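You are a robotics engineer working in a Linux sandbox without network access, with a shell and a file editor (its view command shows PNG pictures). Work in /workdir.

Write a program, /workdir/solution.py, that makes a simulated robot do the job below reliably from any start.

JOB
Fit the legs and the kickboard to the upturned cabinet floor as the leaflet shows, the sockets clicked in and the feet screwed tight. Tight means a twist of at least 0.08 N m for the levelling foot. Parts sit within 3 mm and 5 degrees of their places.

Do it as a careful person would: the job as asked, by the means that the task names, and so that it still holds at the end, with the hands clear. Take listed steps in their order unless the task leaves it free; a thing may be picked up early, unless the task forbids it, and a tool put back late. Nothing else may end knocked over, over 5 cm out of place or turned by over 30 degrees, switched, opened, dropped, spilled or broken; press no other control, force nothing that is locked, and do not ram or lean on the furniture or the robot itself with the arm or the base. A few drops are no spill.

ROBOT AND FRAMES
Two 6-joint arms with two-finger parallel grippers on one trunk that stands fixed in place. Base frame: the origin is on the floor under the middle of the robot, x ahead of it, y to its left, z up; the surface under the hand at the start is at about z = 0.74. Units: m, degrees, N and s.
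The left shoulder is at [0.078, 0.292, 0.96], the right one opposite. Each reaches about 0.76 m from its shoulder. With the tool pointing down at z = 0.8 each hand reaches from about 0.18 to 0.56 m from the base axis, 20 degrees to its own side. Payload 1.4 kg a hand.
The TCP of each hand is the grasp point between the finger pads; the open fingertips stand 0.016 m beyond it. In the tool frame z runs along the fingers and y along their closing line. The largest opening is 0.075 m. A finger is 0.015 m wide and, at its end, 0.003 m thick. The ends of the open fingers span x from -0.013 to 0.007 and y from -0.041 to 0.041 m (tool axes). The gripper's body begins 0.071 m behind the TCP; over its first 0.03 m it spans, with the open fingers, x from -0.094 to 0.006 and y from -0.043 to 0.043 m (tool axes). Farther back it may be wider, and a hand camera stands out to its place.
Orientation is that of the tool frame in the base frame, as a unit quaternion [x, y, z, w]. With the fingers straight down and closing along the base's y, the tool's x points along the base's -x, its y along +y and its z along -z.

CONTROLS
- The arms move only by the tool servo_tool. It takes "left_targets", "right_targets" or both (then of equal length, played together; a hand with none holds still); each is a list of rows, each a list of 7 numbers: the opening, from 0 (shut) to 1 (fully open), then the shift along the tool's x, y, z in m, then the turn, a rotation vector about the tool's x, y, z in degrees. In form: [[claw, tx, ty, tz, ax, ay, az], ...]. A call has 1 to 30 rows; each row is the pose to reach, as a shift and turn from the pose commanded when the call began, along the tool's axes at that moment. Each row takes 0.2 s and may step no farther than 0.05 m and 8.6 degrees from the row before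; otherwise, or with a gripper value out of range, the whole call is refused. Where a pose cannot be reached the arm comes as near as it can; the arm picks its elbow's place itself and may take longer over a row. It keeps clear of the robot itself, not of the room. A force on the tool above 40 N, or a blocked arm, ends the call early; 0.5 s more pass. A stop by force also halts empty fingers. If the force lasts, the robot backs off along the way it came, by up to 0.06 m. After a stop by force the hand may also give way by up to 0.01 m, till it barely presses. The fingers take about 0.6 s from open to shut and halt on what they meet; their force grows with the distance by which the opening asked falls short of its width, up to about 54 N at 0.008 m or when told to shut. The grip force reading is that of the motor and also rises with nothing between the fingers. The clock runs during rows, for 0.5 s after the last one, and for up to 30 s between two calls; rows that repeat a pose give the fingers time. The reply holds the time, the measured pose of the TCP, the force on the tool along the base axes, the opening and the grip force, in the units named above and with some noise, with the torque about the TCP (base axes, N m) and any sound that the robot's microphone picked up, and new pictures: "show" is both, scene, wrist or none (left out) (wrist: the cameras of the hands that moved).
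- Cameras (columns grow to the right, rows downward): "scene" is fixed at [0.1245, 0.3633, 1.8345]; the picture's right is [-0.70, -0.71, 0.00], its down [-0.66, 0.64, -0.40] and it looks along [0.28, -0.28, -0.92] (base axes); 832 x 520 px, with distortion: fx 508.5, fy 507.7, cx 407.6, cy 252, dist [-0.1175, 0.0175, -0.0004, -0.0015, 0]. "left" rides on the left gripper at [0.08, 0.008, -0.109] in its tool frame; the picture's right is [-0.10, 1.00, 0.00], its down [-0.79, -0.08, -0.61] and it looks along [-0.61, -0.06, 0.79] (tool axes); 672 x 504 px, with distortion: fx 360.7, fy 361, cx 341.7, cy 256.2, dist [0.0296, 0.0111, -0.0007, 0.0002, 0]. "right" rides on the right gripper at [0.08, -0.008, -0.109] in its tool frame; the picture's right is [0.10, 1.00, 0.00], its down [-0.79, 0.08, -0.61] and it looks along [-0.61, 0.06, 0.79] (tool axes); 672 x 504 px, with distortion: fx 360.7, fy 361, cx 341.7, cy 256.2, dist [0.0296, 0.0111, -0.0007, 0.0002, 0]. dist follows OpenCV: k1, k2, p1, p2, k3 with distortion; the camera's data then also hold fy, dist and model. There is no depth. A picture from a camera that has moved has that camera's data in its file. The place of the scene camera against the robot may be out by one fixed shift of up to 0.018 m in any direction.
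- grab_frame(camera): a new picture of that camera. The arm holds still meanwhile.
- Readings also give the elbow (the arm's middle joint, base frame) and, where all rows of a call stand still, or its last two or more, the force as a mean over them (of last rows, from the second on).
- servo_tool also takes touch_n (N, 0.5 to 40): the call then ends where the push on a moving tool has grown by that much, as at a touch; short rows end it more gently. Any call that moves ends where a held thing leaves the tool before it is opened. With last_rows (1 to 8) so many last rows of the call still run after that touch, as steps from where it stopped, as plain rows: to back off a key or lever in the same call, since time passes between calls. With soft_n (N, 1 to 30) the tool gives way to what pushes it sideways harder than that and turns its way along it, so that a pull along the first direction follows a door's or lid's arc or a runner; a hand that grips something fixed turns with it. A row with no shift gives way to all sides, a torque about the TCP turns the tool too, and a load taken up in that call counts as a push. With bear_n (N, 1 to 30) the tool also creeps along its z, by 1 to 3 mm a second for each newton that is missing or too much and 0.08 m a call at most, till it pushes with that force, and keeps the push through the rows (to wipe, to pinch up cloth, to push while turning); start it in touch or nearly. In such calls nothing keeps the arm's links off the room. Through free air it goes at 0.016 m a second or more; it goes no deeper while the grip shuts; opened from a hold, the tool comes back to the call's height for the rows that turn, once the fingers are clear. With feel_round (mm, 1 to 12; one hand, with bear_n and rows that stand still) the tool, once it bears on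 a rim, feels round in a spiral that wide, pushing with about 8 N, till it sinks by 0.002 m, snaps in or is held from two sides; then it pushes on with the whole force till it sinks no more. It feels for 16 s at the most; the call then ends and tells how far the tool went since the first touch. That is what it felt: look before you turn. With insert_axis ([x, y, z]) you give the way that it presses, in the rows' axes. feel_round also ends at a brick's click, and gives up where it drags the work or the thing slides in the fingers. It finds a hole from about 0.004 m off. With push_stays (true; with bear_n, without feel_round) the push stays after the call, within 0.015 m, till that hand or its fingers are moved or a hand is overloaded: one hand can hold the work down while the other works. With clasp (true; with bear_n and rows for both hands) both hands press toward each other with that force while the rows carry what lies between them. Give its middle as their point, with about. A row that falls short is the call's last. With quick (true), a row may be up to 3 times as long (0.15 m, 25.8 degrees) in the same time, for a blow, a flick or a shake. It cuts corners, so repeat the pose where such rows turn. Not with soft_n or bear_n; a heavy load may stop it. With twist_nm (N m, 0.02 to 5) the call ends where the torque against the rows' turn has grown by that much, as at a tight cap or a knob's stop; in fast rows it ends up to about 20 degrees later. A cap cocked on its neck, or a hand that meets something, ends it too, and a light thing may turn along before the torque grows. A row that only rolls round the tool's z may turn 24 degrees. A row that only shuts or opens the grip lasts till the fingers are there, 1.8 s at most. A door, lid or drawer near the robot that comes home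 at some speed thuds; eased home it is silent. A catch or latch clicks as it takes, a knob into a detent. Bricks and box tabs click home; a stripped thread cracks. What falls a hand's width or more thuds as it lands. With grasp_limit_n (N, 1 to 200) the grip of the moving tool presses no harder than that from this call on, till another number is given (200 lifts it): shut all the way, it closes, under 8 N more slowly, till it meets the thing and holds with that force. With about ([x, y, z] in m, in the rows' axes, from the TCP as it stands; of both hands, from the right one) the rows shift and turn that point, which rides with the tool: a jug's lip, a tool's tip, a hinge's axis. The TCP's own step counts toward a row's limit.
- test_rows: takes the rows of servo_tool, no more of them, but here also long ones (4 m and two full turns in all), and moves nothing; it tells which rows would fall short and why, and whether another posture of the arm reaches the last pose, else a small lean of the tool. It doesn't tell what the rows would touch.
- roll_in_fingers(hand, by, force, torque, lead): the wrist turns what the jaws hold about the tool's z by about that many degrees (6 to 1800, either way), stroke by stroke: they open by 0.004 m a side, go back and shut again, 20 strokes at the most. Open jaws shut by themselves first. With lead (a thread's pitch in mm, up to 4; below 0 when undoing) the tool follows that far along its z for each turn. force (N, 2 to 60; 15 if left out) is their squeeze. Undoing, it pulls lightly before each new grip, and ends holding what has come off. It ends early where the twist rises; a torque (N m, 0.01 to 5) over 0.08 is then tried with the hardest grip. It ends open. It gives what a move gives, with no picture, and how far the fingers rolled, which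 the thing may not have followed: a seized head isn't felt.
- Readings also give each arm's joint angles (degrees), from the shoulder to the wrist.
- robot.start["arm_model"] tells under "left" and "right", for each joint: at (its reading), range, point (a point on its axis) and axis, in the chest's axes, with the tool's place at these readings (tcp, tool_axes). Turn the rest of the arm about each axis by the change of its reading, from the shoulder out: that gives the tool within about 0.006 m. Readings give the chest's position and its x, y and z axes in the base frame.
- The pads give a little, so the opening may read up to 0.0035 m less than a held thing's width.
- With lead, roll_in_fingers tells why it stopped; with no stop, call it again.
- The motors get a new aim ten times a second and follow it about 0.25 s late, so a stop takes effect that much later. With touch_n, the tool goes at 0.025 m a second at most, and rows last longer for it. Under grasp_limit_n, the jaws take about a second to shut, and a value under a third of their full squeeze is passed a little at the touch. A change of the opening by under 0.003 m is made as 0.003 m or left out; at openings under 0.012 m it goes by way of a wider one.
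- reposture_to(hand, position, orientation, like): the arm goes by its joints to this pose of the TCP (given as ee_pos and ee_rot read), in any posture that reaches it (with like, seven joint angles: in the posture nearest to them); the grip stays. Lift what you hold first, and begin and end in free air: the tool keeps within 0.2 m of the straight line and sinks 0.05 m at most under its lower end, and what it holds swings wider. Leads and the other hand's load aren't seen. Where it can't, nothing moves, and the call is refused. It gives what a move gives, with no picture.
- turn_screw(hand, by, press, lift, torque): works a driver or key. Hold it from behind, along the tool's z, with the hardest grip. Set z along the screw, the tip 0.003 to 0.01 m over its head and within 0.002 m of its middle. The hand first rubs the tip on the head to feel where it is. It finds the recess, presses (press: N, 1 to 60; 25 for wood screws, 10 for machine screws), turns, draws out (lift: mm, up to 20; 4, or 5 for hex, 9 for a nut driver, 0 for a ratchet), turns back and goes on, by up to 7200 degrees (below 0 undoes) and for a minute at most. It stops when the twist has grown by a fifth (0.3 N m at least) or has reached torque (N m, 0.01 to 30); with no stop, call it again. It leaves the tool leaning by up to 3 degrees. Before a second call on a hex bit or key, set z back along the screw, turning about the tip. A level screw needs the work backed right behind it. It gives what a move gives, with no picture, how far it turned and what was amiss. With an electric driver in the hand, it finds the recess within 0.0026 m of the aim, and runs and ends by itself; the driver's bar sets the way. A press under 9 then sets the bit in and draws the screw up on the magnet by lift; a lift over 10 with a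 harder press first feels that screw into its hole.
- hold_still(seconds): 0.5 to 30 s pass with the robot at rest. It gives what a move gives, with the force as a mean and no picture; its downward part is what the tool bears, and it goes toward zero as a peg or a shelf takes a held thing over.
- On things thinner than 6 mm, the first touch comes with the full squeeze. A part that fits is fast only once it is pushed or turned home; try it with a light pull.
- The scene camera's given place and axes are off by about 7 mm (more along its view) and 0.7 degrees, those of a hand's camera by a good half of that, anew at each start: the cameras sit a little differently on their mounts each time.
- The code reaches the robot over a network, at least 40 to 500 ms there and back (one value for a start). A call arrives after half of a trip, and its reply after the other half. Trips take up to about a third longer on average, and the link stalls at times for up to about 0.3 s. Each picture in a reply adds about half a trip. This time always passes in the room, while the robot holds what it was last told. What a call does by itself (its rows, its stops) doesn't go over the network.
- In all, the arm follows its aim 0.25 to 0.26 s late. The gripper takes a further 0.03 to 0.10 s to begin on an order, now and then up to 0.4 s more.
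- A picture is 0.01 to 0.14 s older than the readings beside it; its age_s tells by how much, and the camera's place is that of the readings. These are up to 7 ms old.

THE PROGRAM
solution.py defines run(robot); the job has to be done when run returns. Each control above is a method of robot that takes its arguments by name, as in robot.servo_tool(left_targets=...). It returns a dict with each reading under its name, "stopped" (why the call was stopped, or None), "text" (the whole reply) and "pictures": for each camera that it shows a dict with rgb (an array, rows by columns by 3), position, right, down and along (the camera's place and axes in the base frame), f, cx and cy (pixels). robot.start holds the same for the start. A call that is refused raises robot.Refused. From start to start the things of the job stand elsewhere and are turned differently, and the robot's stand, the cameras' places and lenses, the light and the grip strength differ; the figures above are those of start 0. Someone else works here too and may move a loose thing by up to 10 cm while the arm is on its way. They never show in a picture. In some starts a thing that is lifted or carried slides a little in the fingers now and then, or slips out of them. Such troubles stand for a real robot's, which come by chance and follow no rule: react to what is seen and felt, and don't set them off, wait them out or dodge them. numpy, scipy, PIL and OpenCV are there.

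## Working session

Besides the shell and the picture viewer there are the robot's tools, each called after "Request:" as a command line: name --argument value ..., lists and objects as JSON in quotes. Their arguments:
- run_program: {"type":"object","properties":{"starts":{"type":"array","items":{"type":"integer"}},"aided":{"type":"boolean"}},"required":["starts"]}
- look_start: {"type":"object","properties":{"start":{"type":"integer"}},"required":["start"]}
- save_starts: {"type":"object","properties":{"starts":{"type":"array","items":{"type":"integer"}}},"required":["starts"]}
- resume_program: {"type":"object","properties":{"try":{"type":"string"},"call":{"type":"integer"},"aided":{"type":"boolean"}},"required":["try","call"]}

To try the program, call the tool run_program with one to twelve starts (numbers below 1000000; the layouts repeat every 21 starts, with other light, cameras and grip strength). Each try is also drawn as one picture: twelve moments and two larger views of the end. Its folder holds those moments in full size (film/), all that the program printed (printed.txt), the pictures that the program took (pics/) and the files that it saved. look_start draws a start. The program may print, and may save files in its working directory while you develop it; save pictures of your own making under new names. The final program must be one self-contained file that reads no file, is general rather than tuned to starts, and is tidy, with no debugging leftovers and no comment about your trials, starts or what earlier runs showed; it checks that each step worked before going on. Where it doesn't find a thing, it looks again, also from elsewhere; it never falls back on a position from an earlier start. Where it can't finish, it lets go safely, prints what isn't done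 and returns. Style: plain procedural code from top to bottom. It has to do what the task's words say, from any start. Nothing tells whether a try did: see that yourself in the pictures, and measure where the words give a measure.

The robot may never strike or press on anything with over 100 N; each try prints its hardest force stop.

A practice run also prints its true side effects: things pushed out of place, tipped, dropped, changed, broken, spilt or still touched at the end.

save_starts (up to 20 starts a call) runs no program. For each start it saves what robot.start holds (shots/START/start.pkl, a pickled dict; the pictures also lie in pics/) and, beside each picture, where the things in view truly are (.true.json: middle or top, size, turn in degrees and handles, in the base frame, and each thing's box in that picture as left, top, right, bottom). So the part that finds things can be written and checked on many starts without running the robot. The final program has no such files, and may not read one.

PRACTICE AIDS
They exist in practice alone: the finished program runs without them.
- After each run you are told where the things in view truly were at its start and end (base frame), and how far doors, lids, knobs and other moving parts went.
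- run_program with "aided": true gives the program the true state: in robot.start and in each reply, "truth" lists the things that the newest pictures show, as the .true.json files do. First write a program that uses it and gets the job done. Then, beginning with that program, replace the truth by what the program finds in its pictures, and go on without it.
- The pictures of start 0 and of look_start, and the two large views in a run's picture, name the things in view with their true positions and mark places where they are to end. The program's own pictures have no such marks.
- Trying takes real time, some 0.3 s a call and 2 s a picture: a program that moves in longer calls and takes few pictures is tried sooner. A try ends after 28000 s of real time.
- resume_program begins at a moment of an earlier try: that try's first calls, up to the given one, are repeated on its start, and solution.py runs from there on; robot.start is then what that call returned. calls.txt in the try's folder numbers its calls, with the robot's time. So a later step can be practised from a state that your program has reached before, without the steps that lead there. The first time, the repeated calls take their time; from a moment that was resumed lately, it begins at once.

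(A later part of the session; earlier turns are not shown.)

```bash
cd /workdir; cat src/p00_head.py src/p10_shapes.py
```

```text
"""Fit sockets, legs, clips, feet and kickboard to the upturned cabinet floor.

The hand cameras measure everything against edge models of the parts. The floor's holes and
edges also calibrate the arms, whose readings are some millimetres and degrees off.
"""
from itertools import combinations, permutations, product

import cv2
import numpy as np
from scipy import ndimage
from scipy.optimize import least_squares, linear_sum_assignment
from scipy.spatial import ConvexHull
from scipy.spatial.distance import cdist
from scipy.spatial.transform import Rotation

MM = 0.001
DEG = np.pi / 180
TABLE = 0.74
AREA = np.array([(0.15, -0.62), (0.95, 0.72)])
HANDS = ("left", "right")
SIDE = {"left": 1.0, "right": -1.0}
UP = np.array([0.0, 0.0, 1.0])


# ---------------------------------------------------------------- frames

def rot_about(axis, angle):
    """Turns about a base axis, one for each angle."""
    turn = np.zeros(np.shape(angle) + (3, 3))
    a, b = (axis + 1) % 3, (axis + 2) % 3
    turn[..., axis, axis] = 1
    turn[..., a, a] = turn[..., b, b] = np.cos(angle)
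    turn[..., b, a] = np.sin(angle)
    turn[..., a, b] = -turn[..., b, a]
    return turn


def rot_x(angle):
    return rot_about(0, angle)


def rot_y(angle):
    return rot_about(1, angle)


def rot_z(angle):
    return rot_about(2, angle)


def frame(turn=np.eye(3), place=(0, 0, 0)):
    pose = np.zeros(np.broadcast_shapes(turn.shape[:-2], np.shape(place)[:-1]) + (4, 4))
    pose[..., :3, :3], pose[..., :3, 3], pose[..., 3, 3] = turn, place, 1
    return pose


def inverse(pose):
    back = np.swapaxes(pose[..., :3, :3], -1, -2)
    return frame(back, -(back @ pose[..., :3, 3:])[..., 0])


def apply(pose, points):
    """Points carried by one pose, or the same points by each of many poses."""
    points = np.asarray(points, float)
    place = pose[..., None, :3, 3] if points.ndim > 1 else pose[..., :3, 3]
    return points @ np.swapaxes(pose[..., :3, :3], -1, -2) + place


def shifted(pose, by):
    return frame(pose[..., :3, :3], pose[..., :3, 3] + by)


def turn_of(vector):
    return cv2.Rodrigues(np.asarray(vector, float))[0]


def vector_of(turn):
    return Rotation.from_matrix(turn).as_rotvec()


def moved(pose, step):
    """The pose shifted and turned about its own origin, along the base axes."""
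    return frame(turn_of(step[3:]) @ pose[:3, :3], pose[:3, 3] + step[:3])


def step_between(old, new):
    turn = new[..., :3, :3] @ np.swapaxes(old[..., :3, :3], -1, -2)
    return np.concatenate([new[..., :3, 3] - old[..., :3, 3], vector_of(turn)], -1)


def yaw_of(pose):
    return np.arctan2(pose[1, 0] - pose[0, 1], pose[0, 0] + pose[1, 1])


def tilt_of(pose):
    return np.arccos(np.clip(pose[2, 2], -1, 1))


def wrap(angle, period=2 * np.pi):
    return (angle + period / 2) % period - period / 2


def unit(vector):
    return vector / (np.linalg.norm(vector, axis=-1, keepdims=True) + 1e-12)


def spread(millimetres, degrees):
    """Standard deviations of a pose step."""
    return np.r_[np.ones(3) * millimetres * MM, np.ones(3) * degrees * DEG]


# ---------------------------------------------------------------- shapes (mm, z up from the base)

TOP, BLACK, GREY, WHITE, GREEN, WOOD, VOID, HOLE, HAND, RIM = range(10)


def solid(points, material, traced=True, sparse=1.0):
    """A convex piece with its faces and edges."""
    points = np.asarray(points, float) * MM
    hull = ConvexHull(points)
    edges, between = [], []
    for face, (corners, neighbours) in enumerate(zip(hull.simplices, hull.neighbors)):
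        for k, other in enumerate(neighbours):
            if face < other and hull.equations[face, :3] @ hull.equations[other, :3] < 1 - 1e-9:
                edges.append(points[np.delete(corners, k)])
                between.append((face, other))
    middle = points.mean(0)
    return {"points": points[hull.vertices], "faces": hull.equations, "edges": np.array(edges),
            "between": np.array(between), "planes": np.unique(hull.equations.round(8), axis=0),
            "middle": middle, "radius": np.linalg.norm(points - middle, axis=1).max(),
            "material": material, "traced": traced, "sparse": sparse}


def circle(radius, sides=32, x=0.0, y=0.0):
    angles = np.arange(sides) * 2 * np.pi / sides
    return np.c_[x + radius * np.cos(angles), y + radius * np.sin(angles)]


def rounded(half, radius, steps):
    """A square with rounded corners; with two steps they are cut off."""
    angles = np.linspace(0, np.pi / 2, steps)
    corner = half - radius + radius * np.c_[np.cos(angles), np.sin(angles)]
    return np.vstack([corner * (sx, sy) for sx in (-1, 1) for sy in (-1, 1)])


def layers(*pairs):
    return np.vstack([np.c_[shape, np.full(len(shape), z)] for shape, z in pairs])


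def prism(shape, low, high):
    return layers((shape, low), (shape, high))


def box(xs, ys, zs):
    return [(x, y, z) for x in xs for y in ys for z in zs]


def socket_shape():
    """A plate with a round boss, on four pegs."""
    edge, side = rounded(28, 6, 5), rounded(29, 7, 5)
    pegs = [solid(layers((circle(3.7, 12, x, y), 0), (circle(4.7, 12, x, y), 1.5),
                         (circle(4.7, 12, x, y), 11)), BLACK) for x, y in PEGS]
    return [solid(layers((edge, 10), (side, 11), (side, 14.7), (edge, 15.7)), BLACK),
            solid(layers((circle(23), 14.7), (circle(23), 37), (circle(22), 38)), BLACK)] + pegs


def leg_shape():
    """A square spigot, a tube, and the mouth of its bore."""
    spigot = rounded(13, 4, 2)
    return [solid(layers((rounded(12.5, 4, 2), 0), (spigot, 0.5), (spigot, 23)), BLACK),
            solid(layers((circle(16), 22), (circle(16), 94.6), (circle(15.6), 95)), BLACK),
            solid(prism(circle(11.3), 93.65, 93.7), VOID)]


def foot_shape():
    """A threaded stem, a collar, and a knob with twelve flats."""
    stem, flats = circle(10.5, 24), circle(27.1, 12)
    knob = layers((circle(26.1, 12), 48.3), (flats, 49.3), (flats, 62), (circle(25.1, 12), 64))
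    return [solid(layers((circle(7, 24), 0), (stem, 3.5), (stem, 31)), BLACK),
            solid(prism(circle(16.8), 30, 49.3), BLACK), solid(knob, BLACK)]


def clip_shape():
    """An open ring with a neck and a T-shaped head along y."""
    angles = (np.linspace(34.7, 325.3, 19) - 90) * DEG
    ways = np.c_[np.cos(angles), np.sin(angles)]
    ring = [solid(prism(np.vstack([ways[i:i + 2] * 16.7, ways[i:i + 2] * 21]), 0, 15.3), GREY)
            for i in range(18)]
    head = (35.1, 38.1)
    return ring + [solid(box((-3.8, 3.8), (17.7, 36.1), (0, 15.3)), GREY),
                   solid(box((-8.3, 8.3), head, [0]) + box((-10.7, 10.7), head, (2.4, 12.7))
                         + box((-8.5, 8.5), head, [15.3]), GREY)]


def floor_shape():
    """The top face, the rim, and the printed arrow that points to the front."""
    return [solid(box((-170, 170), (-120, 120), (-0.05, 0)), WHITE, sparse=2.0),
            solid(box((-169.9, 169.9), (-119.9, 119.9), (-16, -0.05)), RIM, traced=False),
            solid(prism(np.array([(-11.5, 72), (11.5, 72), (0, 89.5)]), 0, 0.05), HOLE)]


def board_shape():
    """The board, with a pair of lipped rails for each clip."""
    pieces = [solid(box((-170, 170), (-8.1, 8.1), (0, 115)), GREEN, sparse=2.0)]
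    lip = (-16.6, -13.7)
    for x, side in product((-115, 115), (-1, 1)):
        far = x + side * 15.45
        pieces += [solid(box((far - side * 3.6, far), (-13.7, -8.1), (22, 53.9)), BLACK),
                   solid(box((x + side * 5.3, far), lip, (26, 53.9))
                         + box((x + side * 7.7, far), lip, [22]), BLACK)]
    return pieces


def stand_shape():
    return [solid(box((-68, 68), (-29, 29), (0, 6)), WOOD)] + [
        solid(box((a * 45, a * 68), (b * 10, b * 29), (6, 30)), WOOD)
        for a, b in product((-1, 1), (-1, 1))]


def finger_shape(side):
    sections = [[(x, side * y, z) for x in (6.5, far) for y in (0, thick)]
                for z, far, thick in ((16, -4, 2), (0, -18, 5), (-28, -42, 15), (-44, -56, 20),
                                      (-58, -70, 23), (-72, -94, 23))]
    return [solid(a + b, HAND, traced=False) for a, b in zip(sections, sections[1:])]


PEGS = [(x, y) for x in (-20, 20) for y in (-20, 20)]
SHAPES = {
    "socket": socket_shape(), "leg": leg_shape(), "foot": foot_shape(), "clip": clip_shape(),
    "floor": floor_shape(), "board": board_shape(), "stand": stand_shape(),
    "block": [solid(box((-78, 78), (-78, 78), (0, 41)), WOOD)] + [
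        solid(prism(circle(11.5, 16, 2 * x, 2 * y), 41, 41.05), HOLE) for x, y in PEGS],
    "leaflet": [solid(box((-210, 210), (-97, 97), [0]) + box((-210, 210), [0], [265]), WHITE)],
    "trunk": [solid(box((-100, 172), (-440, 440), (745, 843)), HAND, traced=False)],
    "holes": [solid(prism(circle(4.7, 16, x, y), 0, 0.05), HOLE, sparse=0.7) for x, y in PEGS],
    "finger+": finger_shape(1), "finger-": finger_shape(-1),
    "palm": [solid(box((-94, 7), (-60, 60), (-100, -62)), HAND, traced=False)],
    "link": [solid(layers((circle(30, 6), -42), (circle(54, 8), 0), (circle(30, 6), 42)), HAND,
                   traced=False)],
}


def hand_things(tool, opening):
    return [{"kind": "finger+", "pose": tool @ frame(place=(0, opening / 2, 0))},
            {"kind": "finger-", "pose": tool @ frame(place=(0, -opening / 2, 0))},
            {"kind": "palm", "pose": tool}]
```

```bash
cd /workdir; cat src/p55_survey.py
```

```text
# ---------------------------------------------------------------- finding the things on the table

def level_grid(low, high, step):
    """Points on the table between two corners, in rows along y."""
    xs, ys = (np.arange(a, b, step) for a, b in zip(low, high))
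    return np.stack(np.meshgrid(xs, ys, [TABLE], indexing="ij"), -1)[:, :, 0]


CELL = 0.005
PLACES = level_grid(*AREA, CELL)
LEVELS = (np.arange(28) + 0.7) * CELL
COUNTS = {"socket": 4, "leg": 4, "clip": 2, "foot": 4, "board": 1}
# The ways in which a thing may lie: tilt, and the range and step of its headings.
RESTS = {"socket": [(0, 90, 15), (180, 90, 15), (105, 360, 20)],
         "leg": [(0, 1, 1), (90, 360, 15)],
         "foot": [(0, 1, 1), (180, 1, 1), (50, 360, 20), (68, 360, 20), (85, 360, 20)],
         "clip": [(0, 360, 15)], "board": [(0, 180, 3)], "block": [(0, 90, 3)],
         "leaflet": [(0, 180, 2)], "floor": [(0, 180, 2)]}


def survey_postures(hand, count, earlier):
    """Postures whose pictures show the hand's side of the table from sides not yet seen."""
    cells = level_grid(*AREA, 0.04).reshape(-1, 3) + 0.03 * UP
    cells = cells[(SIDE[hand] * cells[:, 1] > -0.03) & (cells[:, 0] < 0.79 + 0.07 * SIDE[hand])]
    aims = cells[WORLD["random"].integers(len(cells), size=5000)]
    postures = high_and_clear(hand, lookouts(hand, aims, (0.28, 0.5), len(aims)), 0.935)
    cameras = np.array([*(tool_at(hand, postures) @ ARMS[hand]["seat"]),
                        *(view["pose"] for view in earlier)])
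    local = apply(inverse(cameras), cells)
    x, y = np.moveaxis(local[..., :2] / np.maximum(local[..., 2:], 0.01), -1, 0)
    rays = cells - cameras[:, None, :3, 3]
    worth = ((np.abs(x) < 0.8) & (y > -0.6) & (y < np.where(np.abs(x) > 0.5, 0.05, -0.13))
             ) * np.minimum(0.4 / np.linalg.norm(rays, axis=-1), 1) ** 2
    rays, chosen = unit(rays), []
    for thing in things_of("board", "leaflet") + [TRUNK] * bool(earlier):
        for back in np.arange(0, 0.25, 0.015):
            worth *= distance_to(thing, cells - back * rays) > 0
    taken = list(range(len(postures), len(cameras)))
    while len(chosen) < count:
        if not taken:
            chosen.append(np.argmax(worth[:len(postures)].sum(1)))
        k = taken.pop() if taken else chosen[-1]
        worth = worth * (1 - np.sqrt(worth[k] / (worth.max(0) + 1e-9))
                         * np.clip(0.9 - np.linalg.norm(rays - rays[k], axis=-1), 0.45, 1))
    return list(postures[chosen])


def survey_tour(hand, count, earlier):
    todo, views = survey_postures(hand, count, earlier), []
    while todo:
        near = int(np.argmin([np.abs(q - posture(hand)).sum() for q in todo]))
        views.append(hand_view(hand, travel(hand, todo.pop(near), claw=1.0, rest=2, show="wrist")))
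    return views


def colour_maps(view, things):
    """Where a view shows each colour, and how far it sees there before a known thing; half size."""
    red, green, blue = cv2.split(cv2.GaussianBlur(colours_of(view), (0, 0), 1.0)[::2, ::2] + 0.02)
    rays = to_rays(view, 2 * np.indices(red.shape)[::-1].reshape(2, -1).T) @ view["pose"][:3, :3]
    met = cast(view, things + view["own"], rays[:, :2])
    material, depth, _ = (values.reshape(red.shape) for values in met)
    level = (red + green + blue) / 3
    dark, cool, verdant = level < 0.36, red < 1.18 * blue, green > 1.06 * red
    masks = {GREEN: verdant & ~dark, WOOD: red > 1.16 * green,
             WHITE: (red < 1.25 * blue) & ~verdant & (material != WHITE),
             BLACK: dark | cool & ~verdant & ((level < 0.55) | (material != WHITE))}
    maps = {colour: np.where(ndimage.maximum_filter(mask, 2), 1, np.where(dark, 0, -1))
            for colour, mask in masks.items()}
    return maps, np.where(ndimage.maximum_filter(material == HAND, 9),
                          ndimage.minimum_filter(depth, 9), ndimage.minimum_filter(depth, 3))


def volumes(views, things, colours):
    """Per colour and cell over the table, how well the views agree that the cell is of it."""
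    points = (PLACES[:, :, None] + LEVELS[:, None] * UP).reshape(-1, 3).astype(np.float32)
    hits, misses = np.zeros((2, len(colours), len(points)), np.float32)
    for view in views:
        maps, depth = colour_maps(view, things)
        back = inverse(view["pose"]).astype(np.float32)
        x, y, z = back[:3, :3] @ points.T + back[:3, 3:]
        seen = np.nonzero((np.abs(x) < z) & (np.abs(y) < 0.75 * z))[0]
        pixels = to_pixels(view, np.c_[x[seen], y[seen]] / z[seen, None])
        inside = inside_picture(view, pixels, 2)
        seen, (column, row) = seen[inside], np.rint(pixels[inside] / 2).astype(int).T
        weight = np.minimum(0.45 / z[seen], 1) ** 2 * (z[seen] < depth[row, column])
        for k, colour in enumerate(colours):
            value = maps[colour][row, column]
            hits[k, seen] += weight * (value > 0)
            misses[k, seen] += weight * (value < 0)
    agreement = np.exp(-misses / (0.6 + 0.12 * hits)) * (hits + 0.2) / (hits + 0.6)
    return agreement.reshape(len(colours), *PLACES.shape[:2], len(LEVELS))


def corners(kind):
    return np.vstack([piece["points"] for piece in SHAPES[kind]])


def resting(kind, turn):
    """The pose in which a thing, turned so, just touches the level plane z = 0."""
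    return frame(turn, -(corners(kind) @ turn.T)[:, 2].min() * UP)


def template(kind, pose, levels):
    """Weights on cells: for those inside the thing, against those just outside of it."""
    points = apply(pose, corners(kind))
    half = int(np.abs(points[:, :2]).max() / CELL) + 4
    across = np.arange(-half, half + 1) * CELL
    cells = np.stack(np.meshgrid(across, across, levels[levels < points[:, 2].max() + 0.016],
                                 indexing="ij"), -1)
    local = apply(inverse(pose), cells.reshape(-1, 3))
    gap = np.min([(local @ piece["planes"][:, :3].T + piece["planes"][:, 3]).max(1)
                  for piece in SHAPES[kind]], 0).reshape(cells.shape[:3])
    inside, shell = gap < 0.0005, (gap > 0.005) & (gap < 0.014)
    return (inside / inside.sum() - shell / shell.sum()).astype(np.float32)


def ground_at(points):
    """The height of what a part would stand on: table, cabinet floor, block or a hole in it."""
    ground = np.full(points.shape[:-1], TABLE)
    for thing in things_of("floor", "block"):
        local = np.abs(apply(inverse(thing["pose"]), points)[..., :2])
        if thing["kind"] == "floor":
            ground[(local < (0.17, 0.12)).all(-1)] = FLOOR_TOP
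        else:
            ground[(local < 0.078).all(-1)] = TABLE + 0.041
            ground[np.linalg.norm(local - 0.04, axis=-1) < 0.008] = TABLE + 0.012
    return ground


def match(volume, kind, rest, levels=slice(None)):
    """For each place on the table, the best score of a way to lie, and the pose that has it."""
    tilt, period, step = rest
    poses = np.array([resting(kind, rot_z(yaw * DEG) @ rot_x(tilt * DEG))
                      for yaw in range(0, period, step)])
    ground = ground_at(PLACES) - TABLE
    raises = np.rint(ground / CELL).astype(int)
    scores = np.zeros((len(poses), *ground.shape))
    for pose, score in zip(poses, scores):
        weights = np.moveaxis(template(kind, pose, LEVELS[levels]), 2, 0)
        for raised in np.unique(raises):
            slabs = np.moveaxis(volume[:, :, raised:][:, :, levels], 2, 0)
            score += (raises == raised) * sum(
                cv2.filter2D(slab, -1, weight, borderType=cv2.BORDER_REPLICATE)
                for slab, weight in zip(slabs, weights))
    return scores.max(0), shifted(poses[scores.argmax(0)], PLACES + ground[..., None] * UP)


def peak(scores):
    return np.unravel_index(scores.argmax(), scores.shape)


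def surroundings(thing):
    """The things that show round a thing; one of its kind in about its place is the same."""
    middle = middle_of(thing)
    return [t for t in drawn(thing)
            if t["kind"] != thing["kind"] or np.linalg.norm(middle_of(t) - middle) > 0.02]


def fit_turned(views, thing, slack, reaches):
    """Fit a thing's edges; a leg's spigot and a foot's flats hardly show how they are turned."""
    others = surroundings(thing)
    fit = fit_edges(views, [thing], others, slack, reaches)
    free = fit["share"] > 0.5 and slack[5] > 0.03
    turns = {"leg": (-30, 30), "foot": (-10, 10)}.get(thing["kind"], ()) if free else ()
    rivals = [fit_edges(views, [dict(thing, pose=fit["pose"] @ frame(rot_z(turn * DEG)))], others,
                        slack, (4, 3, reaches[-1])) for turn in turns]
    return better(fit, *(rival for rival in rivals if rival["share"] > fit["share"] + 0.025))


def slack_of(thing):
    """How far a thing at rest may be from where it is thought to be."""
    if thing["kind"] == "board":
        return spread(10, 4)
    if abs(thing["pose"][2, 2]) < np.cos(10 * DEG):
        return spread(10, 12)
    return np.array([0.01, 0.01, 0.001, 0.004, 0.004, 0.2])


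def confirm(views, thing, slack=None):
    """Fit a thing in the views that show it best, with the share and count of agreeing edges."""
    others, slack = surroundings(thing), slack_of(thing) if slack is None else slack
    counts = np.array([len(visible_edges(view, [thing], others, 4, 6.0)[0]) for view in views])
    views = [views[k] for k in np.argsort(-counts)[:5] if counts[k] > max(0.4 * counts.max(), 4)]
    placed = dict(thing, pose=fit_turned(views, thing, slack, (12, 8, 5, 3))["pose"])
    fits = [fit_edges([view], [placed], others, slack / 3, (4, 2), spacing=2.0) for view in views]
    dbg("confirm", thing["kind"], (middle_of(placed) / MM).round(), tilt_of(placed["pose"]) / DEG, np.mean([f["share"] for f in fits] or [0.0]))  #D
    return dict(placed, share=np.mean([fit["share"] for fit in fits] or [0.0]),
                count=sum(fit["count"] for fit in fits), edges=sum(fit["edges"] for fit in fits))


def find_fixture(views, volume, kind, levels):
    """Add the block or the board, from the best places of its colour."""
    scores, poses = match(volume, kind, RESTS[kind][0], levels)
    for _ in range(8):
        pose = poses[peak(scores)]
        thing = max((confirm(views, {"kind": kind, "pose": pose @ frame(rot_z(turn))})
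                     for turn in (0, np.pi)), key=lambda thing: thing["count"] * thing["share"])
        if thing["share"] > 0.58:
            WORLD["things"].append(thing)
            return
        scores[np.linalg.norm(PLACES - pose[:3, 3], axis=-1) < 0.02] = 0


def overlaps(thing, depth):
    points = np.vstack([apply(thing["pose"], SKINS[thing["kind"]]), middle_of(thing)])
    return any(distance_to(other, points).min() < -depth for other in obstacles(thing)
               if other["kind"] in COUNTS or other["kind"] == "stand")


def best_part(views, guesses, least):
    found = [confirm(views, thing) for thing in guesses if not overlaps(thing, 0.008)]
    return max((thing for thing in found if thing["share"] > least and not overlaps(thing, 0.005)),
               key=lambda thing: thing["share"], default=None)


def swung(thing, angle):
    """The thing turned about the vertical through its middle."""
    middle = middle_of(thing)
    return dict(thing, pose=frame(rot_z(angle), middle) @ shifted(thing["pose"], -middle))


def find_parts(views, volume, least):
    """Add the loose parts, the clearest first; at each place all likely ways to lie compete.

    least is the share of edges that have to agree for a part that isn't upright.
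    """
    maps = []
    for kind in ("socket", "leg", "clip", "foot"):
        for rest in RESTS[kind] * (len(things_of(kind)) < COUNTS[kind]):
            scores, poses = match(volume, kind, rest)
            maps.append((kind, rest[0], scores, poses, middle_of({"kind": kind, "pose": poses})))
    for thing in things_of(*COUNTS):
        for _, _, scores, _, middles in maps:
            scores[distance_to(thing, middles) < 0.004] = 0
    for _ in range(60):
        maps = [m for m in maps if len(things_of(m[0])) < COUNTS[m[0]] and m[2].max() > 0.28]
        if not maps:
            break
        most, middle = max(((m[2].max(), m[4][peak(m[2])]) for m in maps), key=lambda pair: pair[0])
        upright, fallen = [], []
        for kind, tilt, scores, poses, middles in maps:
            apart = np.linalg.norm((middles - middle)[..., :2], axis=-1)
            place = peak(scores * (apart < 0.02))
            if scores[place] > 0.65 * most:
                (fallen if tilt else upright).append({"kind": kind, "pose": poses[place]})
            scores[apart < 0.012] = 0
        dbg("part", (middle / MM).round(), most)  #D
        turned = [swung(thing, turn * DEG) for thing in fallen for turn in range(45, 360, 45)
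                  if tilt_of(thing["pose"]) < 3 and most > 0.45]
        thing = (best_part(views, upright, 0.78 - 0.25 * most) or best_part(views, fallen, least)
                 or best_part(views, turned, least))
        if thing:
            WORLD["things"].append(thing)
            for _, _, scores, _, middles in maps:
                scores[distance_to(thing, middles) < 0.012] = 0


def things_of(*kinds):
    return [t for t in WORLD["things"] if t["kind"] in kinds]


def middle_of(thing):
    points = corners(thing["kind"])
    return apply(thing["pose"], (0, 0, (points[:, 2].min() + points[:, 2].max()) / 2))


def leanings(thing):
    """A fitted part, upright and as it would stand if its socket were levered up on one side."""
    seat = apply(WORLD["floor"]["pose"], SEATS[thing["seat"]])
    upright = frame(rot_z(yaw_of(thing["pose"])), (0, 0, thing["pose"][2, 3] - seat[2]))
    leans = np.vstack([0 * UP, layers((circle(4 * DEG, 6), 0), (circle(9 * DEG, 12), 0))])
    return [dict(thing, pose=frame(turn_of(lean), seat) @ upright) for lean in leans]


def is_covered(thing):
    """Whether a part is fitted under another, and so can't be missing."""
    tops = [t["pose"][2, 3] for t in things_of("leg", "foot") if t.get("seat") == thing.get("seat")]
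    return "seat" in thing and max(tops, default=0) > thing["pose"][2, 3] + 0.01


def check_things(views):
    """Forget the parts that aren't where they were; the one at hand has to show that it is."""
    for thing in sorted(things_of(*COUNTS), key=lambda thing: -thing["pose"][2, 3]):
        if is_covered(thing):
            continue
        found = confirm(views, thing)
        if "seat" in thing and thing["kind"] == "foot" and found["share"] < 0.55:
            found = better(found, *(confirm(views, leaning) for leaning in leanings(thing)))
            thing["tight"] = thing.get("tight") and tilt_of(found["pose"]) < 3 * DEG
        unseen = found["edges"] < 60 and thing is not WORLD["plan"].get("thing")
        if found["share"] < (0.3 if "seat" in thing else 0.6) and not unseen:
            WORLD["things"] = obstacles(thing)
        elif "seat" not in thing and found["share"] >= 0.6:
            thing["pose"] = found["pose"]


def check_seat(views):
    """Look whether the part at hand has ended on its seat, fitted or not."""
    thing, seat = WORLD["plan"].get("thing"), WORLD["plan"].get("seat")
    if seat is None or "seat" in thing:
        return
    kind, floor = thing["kind"], WORLD["floor"]["pose"]
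    home = floor @ home_of(kind, seat, yaw_of(inverse(floor) @ thing["pose"]))
    everything, WORLD["things"] = WORLD["things"], obstacles(thing)
    found = better(*(confirm(views, {"kind": kind, "pose": over(home, height)}, spread(4, 3))
                     for height in np.arange(0, FITS[kind][1] + 0.005, 0.009)))
    if found["share"] < 0.66:
        WORLD["things"] = everything
        return
    pose = seated_pose(kind, seat, inverse(floor) @ found["pose"])
    WORLD["things"].append(found if pose is None else dict(found, pose=pose, seat=seat))


def find_things(views, last):
    """Find what is missing; on the last look, doubtful finds count too."""
    if not (things_of("block") and things_of("board")):
        green, wood = volumes(views, drawn(), (GREEN, WOOD))
        if not things_of("block"):
            find_fixture(views, wood, "block", slice(5, 12, 2))
        if not things_of("board"):
            find_fixture(views, green, "board", slice(1, None, 4))
    if things_of("board") and not things_of("stand"):
        WORLD["things"].append({"kind": "stand",
                                "pose": standing(things_of("board")[0]["pose"], TABLE)})
    if not things_of("leaflet"):
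        white, = volumes(views, drawn(), (WHITE,))
        scores, poses = match(white, "leaflet", RESTS["leaflet"][0], slice(0, 3))
        dbg("leaflet", scores.max(), poses[peak(scores)][:2, 3], yaw_of(poses[peak(scores)]) / DEG)  #D
        if scores.max() > 0.2:
            WORLD["things"].append({"kind": "leaflet", "pose": poses[peak(scores)]})
    for least in (0.82, 0.7) if last else (0.82,):
        if missing_parts():
            find_parts(views, volumes(views, drawn(), (BLACK,))[0], least)


def missing_parts():
    return [kind for kind, count in COUNTS.items() if len(things_of(kind)) < count]


def refind_floor(views):
    """Follow the floor if it has been moved; one that is far off is found by its white."""
    before = WORLD["floor"]["pose"]
    found = confirm(views, WORLD["floor"])
    if found["share"] < 0.66:
        white, = volumes(views, things_of("leaflet", "board", "block") + [TRUNK], (WHITE,))
        scores, poses = match(white, "floor", RESTS["floor"][0], slice(0, 1))
        pose = poses[peak(scores)]
        turn = yaw_of(before) + wrap(yaw_of(pose) - yaw_of(before), np.pi)
        move_floor(frame(rot_z(turn), (*pose[:2, 3], FLOOR_TOP)))
        found = better(found, confirm(views, WORLD["floor"]))
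    if found["share"] < 0.6:
        move_floor(before)
        raise RuntimeError("the cabinet floor isn't to be found")
    move_floor(standing(found["pose"], FLOOR_TOP))


def survey():
    """Look over the table, and again from other places while something is missing."""
    views, WORLD["views"] = [place_view(view) for view in WORLD["views"]], []
    for tours, count in enumerate((10, 6, 6)):
        for hand in HANDS[::-1]:
            park(other_hand(hand))
            views += survey_tour(hand, count, views if tours else [])
        dbg_views(views)  #D
        if not tours and WORLD["ground"] is not None:
            refind_floor(views)
            check_seat(views)
            check_things(views)
        find_things(views, tours == 2)
        dbg_world()  #D
        if not missing_parts():
            break
    if WORLD["ground"] is None:
        points = np.vstack([apply(t["pose"], corners(t["kind"])) for t in WORLD["things"]])
        WORLD["ground"] = ConvexHull(points[:, :2]).equations
    WORLD["known"] = True
```

```bash
cd /workdir; cat src/p90_run.py; grep -n "STATE\|Trouble" runs/049_start116/out.txt | head -40 | cut -c1-200
```

```text
# ---------------------------------------------------------------- the job

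STEPS = {"socket": (0, 1, 2, 3), "leg": (0, 1, 2, 3), "clip": (2, 3), "foot": (0, 1, 2, 3),
         "board": (0,)}


def glance():
    """Take the floor's place from the first pictures, if they show it."""
    for hand in HANDS:
        view = hand_view(hand, WORLD["reply"])
        fit = None if WORLD["floor"] else sight_floor(view)
        if fit:
            know_floor(view, fit)


def take_stock():
    """Calibrate the arms, if they aren't yet, and find all things anew."""
    for hand in HANDS:
        if not ARMS[hand]["calibrated"]:
            park(other_hand(hand))
            calibration_tour(hand)
    survey()


def free_seats(kind):
    return [seat for seat in STEPS[kind] if not fitted(kind, seat)]


def loose_feet():
    return [foot for foot in things_of("foot") if "seat" in foot and not foot.get("tight")]


def next_step():
    """Do the next thing that the leaflet asks for."""
    WORLD["plan"] = {}
    if loose_feet():
        screw_tight(loose_feet()[0])
        return
    kind = next(kind for kind in STEPS if free_seats(kind))
    plan = next_move(kind, free_seats(kind))
    dbg_plan(plan)  #D
    WORLD["plan"] = plan
    if not pick(plan):
        return
    if plan["seat"] is None:
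        put_down(plan["hand"], plan["pose"])
    elif kind == "board":
        fit_board(plan["hand"])
    else:
        fit_part(plan["hand"], plan["seat"])


def set_aside(hand):
    """Put down what the hand still holds: in a good place, or else on what is straight below."""
    kind = ARMS[hand]["held"]["thing"]["kind"]
    try:
        if on_thread(hand):
            let_go(hand)
        else:
            lift_clear(hand)
            put_down(hand)
    except RuntimeError:
        if ARMS[hand]["held"] and holds(hand, kind):
            way = joints_for(hand, over(tool_now(hand), -np.arange(0, 0.4, 0.004)))
            sweep(hand, way[:np.argmax(room(hand, way) < 0) + 1], 0.2)


def empty_hands():
    for hand, arm in ARMS.items():
        if arm["held"] and holds(hand, arm["held"]["thing"]["kind"]):
            set_aside(hand)
        arm["held"] = None
        if arm["claw"] < 0.5:
            set_claw(hand, min(max(arm["opening"] + 0.02, 0.045), WIDEST))
            glide(hand, raised(hand, 0.04))


def undone():
    missing = ["%d x %s not fitted" % (len(free_seats(kind)), kind)
               for kind in STEPS if free_seats(kind)]
    return missing + ["a foot not tight"] * len(loose_feet())


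def run(robot):
    begin(robot)
    glance()
    dbg_resume(robot)  #D
    troubles = 0
    for _ in range(100):
        try:
            if WORLD["known"]:
                dbg_state("step")  #D
                next_step()
            else:
                empty_hands()
                take_stock()
        except (RuntimeError, robot.Refused) as trouble:
            print("Trouble: %s." % trouble)
            dbg("TROUBLE", trouble)  #D
            WORLD["failed"] += [tool_now(hand) for hand in HANDS]
            WORLD["known"], troubles = False, troubles + 1
        if troubles > 12 or not undone():
            break
    try:
        empty_hands()
        for hand in HANDS:
            park(hand)
    except (RuntimeError, robot.Refused) as trouble:
        print("The hands aren't clear: %s." % trouble)
    print("Not done: " + ", ".join(undone()) + "." if undone() else "All parts are fitted.")
195:97 252s STATE step
229:123 342s STATE step
261:146 402s STATE step
294:170 458s STATE step
324:194 522s STATE step
354:217 583s STATE step
386:240 644s STATE step
418:265 704s STATE step
446:287 758s STATE step
479:316 830s STATE step
496:334 880s STATE step
1046:448 1224s STATE step
1590:555 1576s STATE step
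2133:663 1933s STATE step
2678:773 2293s STATE step
3217:878 2644s STATE step
3758:988 3012s STATE step
4301:1095 3368s STATE step
4845:1207 3733s STATE step
5388:1312 4088s STATE step
5934:1424 4457s STATE step
6476:1533 4825s STATE step
7018:1641 5182s STATE step
7021:1643 5218s STATE 
```

```bash
cd /workdir; sed -n 446,640p runs/049_start116/out.txt | cut -c1-200 | grep -v confirm | head -90; ls runs/049_start116/pics | sed -n 60,130p | tr '\n' ' '
```

```text
287 758s STATE step
287 758s PLAN clip [ 247. -265.  747.] tilt 0 right seat 3 slant 4 pad [ 0.  0. 12.] [ 10.  20. 140.  25.  89.   1.]
290 765s resync r [ 0.5  0.1 -0.2 -0.1  0.5  0.3] [ 0. -0.  0.  0.  0. -0.]
291 772s fit m clip 0.80 230 d [ 1.8  1.3 -0.3 -0.  -0.  -0.4] sd [0.2 0.1 0.3 0.4 0.5 0.2] at [ 248.9 -263.5  739.5] -81.3 0.0
292 772s resync r [ 0.3  0.9  0.7 -0.9 -0.9 -0.1] [-0.1 -0.1 -0.1  0.2  0.2 -0.1]
294 778s fit m clip 0.72 225 d [ 0.8 -0.2 -0.  -0.  -0.   0.2] sd [0.2 0.1 0.3 0.4 0.4 0.2] at [ 249.6 -263.7  739.5] -81.1 0.0
294 778s poised 16 r tcp [ 245.3 -263.1  774.6] err [-2.7  0.5 -0.6 -0.   0.5  0.4] lag [ 0.2  0.9  0.8 -1.2  1.   0.8] F [ 0.5 -1.3  3. ] T [0.07, 0.09, 0.04] o 62 0
295 780s fit m clip 0.72 224 d [ 1.1 -0.6  0.   0.  -0.  -0.2] sd [0.2 0.1 0.3 0.4 0.4 0.2] at [ 249.9 -264.   739.6] -81.5 0.0
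295 780s at grasp r tcp [ 246.8 -264.8  759. ] err [-0.6 -1.1 -0.2  0.1 -0.1 -0.2] lag [-0.3  1.1  0.5 -0.8  0.6  0.9] F [-0.   0.9  3.2] T [0.01, 0.09, 0.07] o 62 0.1
297 784s shut r tcp [ 246.7 -264.9  758.9] lag [-0.3  0.4  0.3 -0.6  0.5  0.4] F [-0.7  0.7  3.5] T [0.03, -0.04, 0.06] o 39.1 17.7
298 786s lifted r tcp [ 248.1 -264.9  792.8] err [ 1.3 -0.  -1.2 -0.  -0.1 -0. ] lag [-0.3 -1.4 -1.1  1.3  0.4  0.4] F [ 0.2 -0.1 -3.1] T [0.04, -0.09, 0.04] o 39.1 17.5
299 791s fit m clip 0.83 157 d [ 1.   0.8  0.   0.  -1.  -0.3] sd [0.2 0.1 0.4 0.3 0.4 0.2] at [ 332.6 -128.2  883. ] -89.4 3.1
300 791s resync r [ 0.4  1.4  0.4 -0.4 -0.9  0.7] [-0.2 -0.  -0.1  0.2  0.1 -0. ]
303 799s fit floor holes 0.98 294 d [ 0.3  2.5 -1.7  0.1 -0.3  0.3] sd [0.1 0.1 0.2 0.  0.1 0. ] at [ 386.5 -129.4  754.3] -88.9 0.4
303 799s hover clip 0 7 [ 1.  -3.6  0. ]
305 804s fit floor holes 0.97 298 d [ 0.6 -1.2 -1.4  0.2 -0.3 -0.1] sd [0.1 0.1 0.2 0.  0.1 0. ] at [ 387.2 -130.6  754.6] -89.0 0.4
305 804s hover clip 1 7.22 [-0.4 -0.2  0. ]
306 806s dropped err -0.7 -0.1 -2.7 0.6 1.6 -0.6 lag 0.2 1.9 -0.2 -0 0.6 0.5 F -1 0 3 T 0 0.09 0.06
307 808s lower 65 0 err -0.6 0.1 59 -0.3 0.5 0.1 lag 0.3 0.7 0.6 -0.6 0.9 0.5 F 3 0 1 T 0.04 0.11 0.05
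307 808s fit floor holes 0.87 278 d [-0.3  0.8 -1.1  0.6  0.1  0.2] sd [0.1 0.1 0.2 0.1 0.1 0.1] at [ 386.9 -129.7  754.9] -88.8 0.6
307 808s landed 0 err -0.6 -0.5 -14.3 -0.7 0.1 -0.2 lag 0.3 0.7 0.6 -0.6 0.9 0.5 F 3 0 1 T 0.04 0.11 0.05
308 810s lower 55 0 err -0.3 -0.2 54.6 -0.1 0 -0.4 lag -0.4 0.7 0.6 -0.9 -0.9 -0.9 F 2 2 2 T -0.07 0.04 -0.06
309 813s lower 40 0 err 0.9 -0.1 40 -0.1 -0 -0.4 lag -0.2 1.4 1 -1.1 -0.5 -0.9 F -0 1 2 T -0.09 0.07 -0.05
310 817s lower 22 0 err -0.7 0.2 21.4 -0.3 0.5 -0.2 lag 0.3 1 1.3 -1.6 -0.5 -0.7 F -0 -1 2 T -0.05 0.08 -0.07
311 820s lower 5 0 err 0.1 -0.2 5.3 -0 -0 -0.1 lag 0.2 1.6 0.7 -1 -0.4 -0.6 F -0 0 3 T -0.05 0.04 -0.06
312 822s lower -1 4 err 0.3 0.5 -0.5 -0.1 0.1 -0.1 lag 0.1 2.4 1.6 -2.4 -0 -0.4 F 2 1 9 T -0.17 -0.09 0
313 824s fit m clip 0.90 79 d [-0.5 -0.1  0.4 -0.2  0.3 -0.1] sd [0.2 0.1 0.5 0.4 0.6 0.4] at [ 386.  -129.9  784. ] -88.9 0.7
313 824s fit floor holes 0.84 281 d [-0.1  0.3 -1.4  0.5 -0.  -0.1] sd [0.1 0.1 0.1 0.  0.1 0.1] at [ 386.8 -129.4  754.6] -88.8 0.5
313 824s pushed clip [-0.8 -0.1  1.5 -0.2  0.6 -0.1]
315 828s open r tcp [ 383.4 -130.8  803.3] lag [ 0.1  0.7  0.2 -0.5  0.  -0.1] F [-3.4 -1.7  1. ] T [0.01, 0.02, -0.06] o 62.1 0.1
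316 830s fit floor holes 0.89 367 d [ 0.4 -0.3  0.   0.6 -0.3  0. ] sd [0.1 0.1 0.1 0.  0.1 0.1] at [ 387.2 -129.7  756. ] -88.8 0.7
316 830s fit m clip 0.84 137 d [-0.9 -0.3  2.5 -0.2  0.3 -0.6] sd [0.2 0.1 0.5 0.4 0.8 0.4] at [ 386.1 -130.3  786.5] -89.4 0.4
316 830s seated? clip [ 0.3 -0.9  2.5 -0.3 -0.2 -0. ] -0.64
316 830s STATE step
316 830s PLAN foot [ 290. -403.  772.] tilt 0 right seat None slant 10 pad [ 0.  0. 52.] [-24.  11. 137.  24.  90.   2.] to [359. -50. 756.] tilt 0
317 844s fit m foot 0.99 125 d [-0.8 -0.5  1.8 -0.1 -0.1  1.7] sd [0.2 0.2 0.3 0.2 0.2 0.6] at [ 289.6 -403.3  741.4] 12.6 0.2
318 844s resync r [-0.1  1.4  0.5 -0.9  1.  -1.2] [ 0.1 -0.  -0.1  0.1 -0.1  0. ]
320 849s fit m foot 0.96 145 d [ 0.8  0.1 -0.2 -0.  -0.   0.4] sd [0.2 0.1 0.2 0.2 0.2 0.6] at [ 290.3 -403.2  741.2] 13.0 0.2
320 849s poised 28 r tcp [ 284.2 -400.3  829.7] err [-0.7  0.1  1.1  0.3  0.1 -0.1] lag [ 0.5  1.   1.  -1.4  1.2  0.8] F [-0.9 -1.1  2.9] T [0.08, 0.01, 0.12] o 73.1 0.1
321 852s fit m foot 0.94 163 d [ 0.2 -0.2 -0.2 -0.  -0.   0.4] sd [0.2 0.1 0.1 0.1 0.2 0.6] at [ 290.5 -403.4  740.9] 13.4 0.3
321 852s at grasp r tcp [ 286.4 -400.8  799.9] err [-0.9  0.9 -0.5 -0.1  0.1 -0.1] lag [ 0.3  1.1  0.6 -0.9  0.9  0.3] F [-0.8 -1.5  3.1] T [0.08, 0.04, 0.05] o 73.1 0.1
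322 854s shut r tcp [ 286.4 -401.   800.1] lag [ 0.3  0.5  0.4 -0.7  0.6  0.4] F [-1.5 -0.2  2.8] T [0.08, -0.02, 0.05] o 52.4 60.1
323 856s lifted r tcp [ 286.2 -400.9  833.7] err [-0.2  0.1 -1.3  0.2  0.2 -0. ] lag [ 0.3 -1.3 -1.2  1.   0.6  0.4] F [ 0.9  0.5 -4.1] T [0.0, -0.1, 0.02] o 52.4 60.5
324 862s fit m foot 0.96 119 d [ 0.7  1.1 -0.3  0.2 -0.2 -0.8] sd [0.2 0.1 0.1 0.2 0.2 0.8] at [411.9  -7.  808. ] 73.6 2.3
325 862s resync r [ 0.2  1.4  0.4 -0.8 -0.8 -0.1] [-0.1 -0.1  0.   0.1  0.1 -0. ]
327 866s resync r [ 0.5 -2.3  1.3 -1.2  0.8 -0.9] [-0.   0.1  0.2 -0.2 -0.1  0. ]
330 873s lower -1 0 err -0.1 -0.3 -0.2 0.1 0 0 lag 0.6 1.5 0.7 -1 1.3 1 F 1 -1 4 T 0.02 0.04 0.1
331 875s lower -3 0 err -0.1 -0.1 -0.5 0.1 0 0 lag 0.4 1.7 0.9 -1.3 0.9 0.7 F -0 -2 6 T 0.04 0.03 0.09
333 878s open r tcp [354.7 -54.1 815.7] lag [ 0.3  0.7  0.3 -0.5  0.6  0.6] F [ 0.6 -0.2  1.6] T [-0.03, 0.04, 0.06] o 73.5 0
334 880s fit m foot 1.00 145 d [ 1.4 -1.2  2.3  0.1 -0.1  0.2] sd [0.3 0.3 0.2 0.2 0.3 0.6] at [359.9 -51.6 758.3] 75.2 0.1
334 880s STATE step
334 880s PLAN clip [ 203. -353.  747.] tilt 0 right seat None slant 12 pad [ 0.  0. 12.] [-15.  21. 142.  29.  92. -11.] to [257.  18. 756.] tilt 0
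336 891s fit m clip 0.73 174 d [ 1.  -1.2  0.3 -0.  -0.1  0.1] sd [0.2 0.1 0.5 0.6 0.5 0.2] at [ 203.9 -354.3  739.9] -93.7 0.1
337 891s resync r [-0.2  1.   0.6 -0.9  0.2 -0.6] [ 0.3 -0.1  0.   0.1 -0.   0.2]
339 896s fit m clip 0.85 88 d [ 0.7  0.1 -0.  -0.  -0.   0.1] sd [0.7 0.2 1.1 1.5 0.5 0.3] at [ 204.6 -354.2  739.9] -93.6 0.1
339 896s poised 16 r tcp [ 204.1 -353.4  777.3] err [-1.9  0.9  0.8 -0.1  0.4 -0.1] lag [ 0.3  0.9  0.8 -1.4  1.1  0.7] F [-0.4 -1.4  3.3] T [0.1, 0.05, 0.07] o 62.4 0.1
340 899s fit m clip 0.94 30 d [ 0.3 -0.8  0.1 -0.  -0.   0.2] sd [3.3 1.4 6.7 4.  8.5 3.3] at [ 204.9 -354.9  740. ] -93.5 0.1
340 899s at grasp r tcp [ 202.2 -353.9  760.4] err [-2.1  0.2 -0.2 -0.2  0.1 -0.2] lag [-0.4  1.1  0.4 -1.   0.5 -0.8] F [0.5 1.5 2.8] T [0.07, 0.08, -0.08] o 62.4 0.2
342 903s shut r tcp [ 201.5 -353.6  760.5] lag [-0.2  0.5  0.1 -0.7  0.6 -0.3] F [1.3 1.1 2.2] T [-0.04, -0.01, -0.01] o 39.3 17.9
343 905s lifted r tcp [ 204.9 -354.8  795.6] err [ 3.3 -1.2  0.1 -0.  -0.  -0.1] lag [-0.1 -1.6 -0.4  0.8  0.6 -0.2] F [ 0.5  1.2 -4.4] T [0.02, -0.11, -0.03] o 39.3 17.7
344 905s ! servo_tool {'stopped': 'stopped in row 8 (right hand): the held thing left the tool; the commanded pose is now the measured one', 'stopped in row 8 (right hand)': 'the held thing left the t
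344 908s TROUBLE the right arm was stopped: stopped in row 8 (right hand): the held thing left the tool; the commanded pose is now the measured one
347 913s resync r [-0.  -1.  -0.7  1.2 -0.2 -0.2] [-0.1  0.1  0.  -0.1  0.  -0. ]
349 918s resync r [ 0.6 -0.4  0.8 -0.9 -1.  -0.8] [-0.1 -0.   0.1 -0.1  0.1  0.1]
351 924s resync r [-1.3 -0.1  0.6  1.5  0.4 -1.8] [ 0.2  0.   0.   0.1 -0.2  0.2]
353 928s resync r [-0.1  0.8 -1.   1.5 -1.4 -1.8] [-0.  -0.  -0.  -0.1  0.   0.1]
355 933s resync r [ 0.3  1.7 -1.3  1.2  0.7  0.5] [-0.1  0.1 -0.2  0.2 -0.1 -0. ]
357 938s resync r [ 0.4  1.2 -0.6 -1.  -1.2 -0.9] [-0.1 -0.  -0.1  0.1  0.1  0.1]
360 946s resync r [ 0.4 -1.   1.1  0.9  0.9  0.8] [-0.1 -0.   0.1 -0.2 -0.1 -0. ]
362 950s resync r [-0.6  0.9 -0.6  0.7  0.8  0.5] [ 0.1  0.  -0.1  0.  -0.   0.1]
364 955s resync r [ 0.6  1.1 -1.1 -0.9 -1.2  0.9] [-0.1 -0.  -0.   0.1  0.1 -0. ]
366 960s resync r [-0.4  1.4 -0.7 -0.7  0.9 -0.7] [ 0.1  0.  -0.2  0.1 -0.1  0.1]
368 965s resync r [-0.4 -1.1  0.6  0.5 -1.2 -1.2] [ 0.   0.   0.1 -0.2 -0.   0.1]
370 970s resync l [-0.1 -0.5  0.7  0.5 -0.7 -0.4] [-0.1  0.  -0.1  0.1 -0.   0. ]
373 978s resync l [ 0.3  1.   1.2  1.  -1.4  0.8] [-0.  -0.1  0.  -0.2  0.1 -0. ]
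375 983s resync l [ 0.4 -1.4  1.5 -1.4  1.   0.7] [-0.1  0.  -0.  -0.  -0.   0. ]
377 988s resync l [ 0.5  0.6  1.6 -1.5  1.1 -0.9] [-0.  -0.  -0.1 -0.2  0.1 -0.1]
379 993s resync l [ 0.4 -1.3 -0.6  1.  -1.2 -0.5] [ 0.   0.1 -0.  -0.1  0.2  0. ]
381 1000s resync l [-0.2 -0.5  1.3 -1.6 -1.2 -0.3] [ 0.1 -0.  -0.   0.   0.1  0. ]
383 1006s resync l [-0.7  0.8 -1.   1.2 -1.3  0.6] [ 0.1 -0.  -0.  -0.1  0.1 -0.1]
387 1018s resync l [ 0.2  1.4 -1.5  1.2 -1.2 -0.8] [-0.  -0.   0.  -0.1  0.   0. ]
388 1023s part [ 260. -385.  748.] 0.55
388 1023s part [ 265. -355.  748.] 0.46
388 1023s part [905.  90. 748.] 0.45
388 1023s part [ 275. -375.  748.] 0.45
388 1023s part [900.  60. 748.] 0.44
388 1023s part [905.  20. 748.] 0.44
388 1023s part [900. -10. 748.] 0.43
388 1023s part [905.  40. 748.] 0.42
388 1023s part [900.   5. 748.] 0.42
081_right.png 083_right.json 083_right.png 086_right.json 086_right.png 090_right.json 090_right.png 092_right.json 092_right.png 094_right.json 094_right.png 097_right.json 097_right.png 099_right.json 099_right.png 1002_right.json 1002_right.png 1004_right.json 1004_right.png 1006_right.json 1006_right.png 1008_right.json 1008_right.png 1010_right.json 1010_right.png 1012_right.json 1012_right.png 1017_left.json 1017_left.png 1019_left.json 1019_left.png 1023_left.json 1023_left.png 1025_left.json 1025_left.png 1027_left.json 1027_left.png 1029_left.json 1029_left.png 1035_right.json 1035_right.png 1037_right.json 1037_right.png 1039_right.json 1039_right.png 1041_right.json 1041_right.png 1044_right.json 1044_right.png 1046_right.json 1046_right.png 104_left.json 104_left.png 1050_left.json 1050_left.png 1053_left.json 1053_left.png 1055_left.json 1055_left.png 1057_left.json 1057_left.png 1059_left.json 1059_left.png 1062_left.json 1062_left.png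 1067_right.json 1067_right.png 1069_right.json 1069_right.png 1071_right.json 1071_right.png 
```

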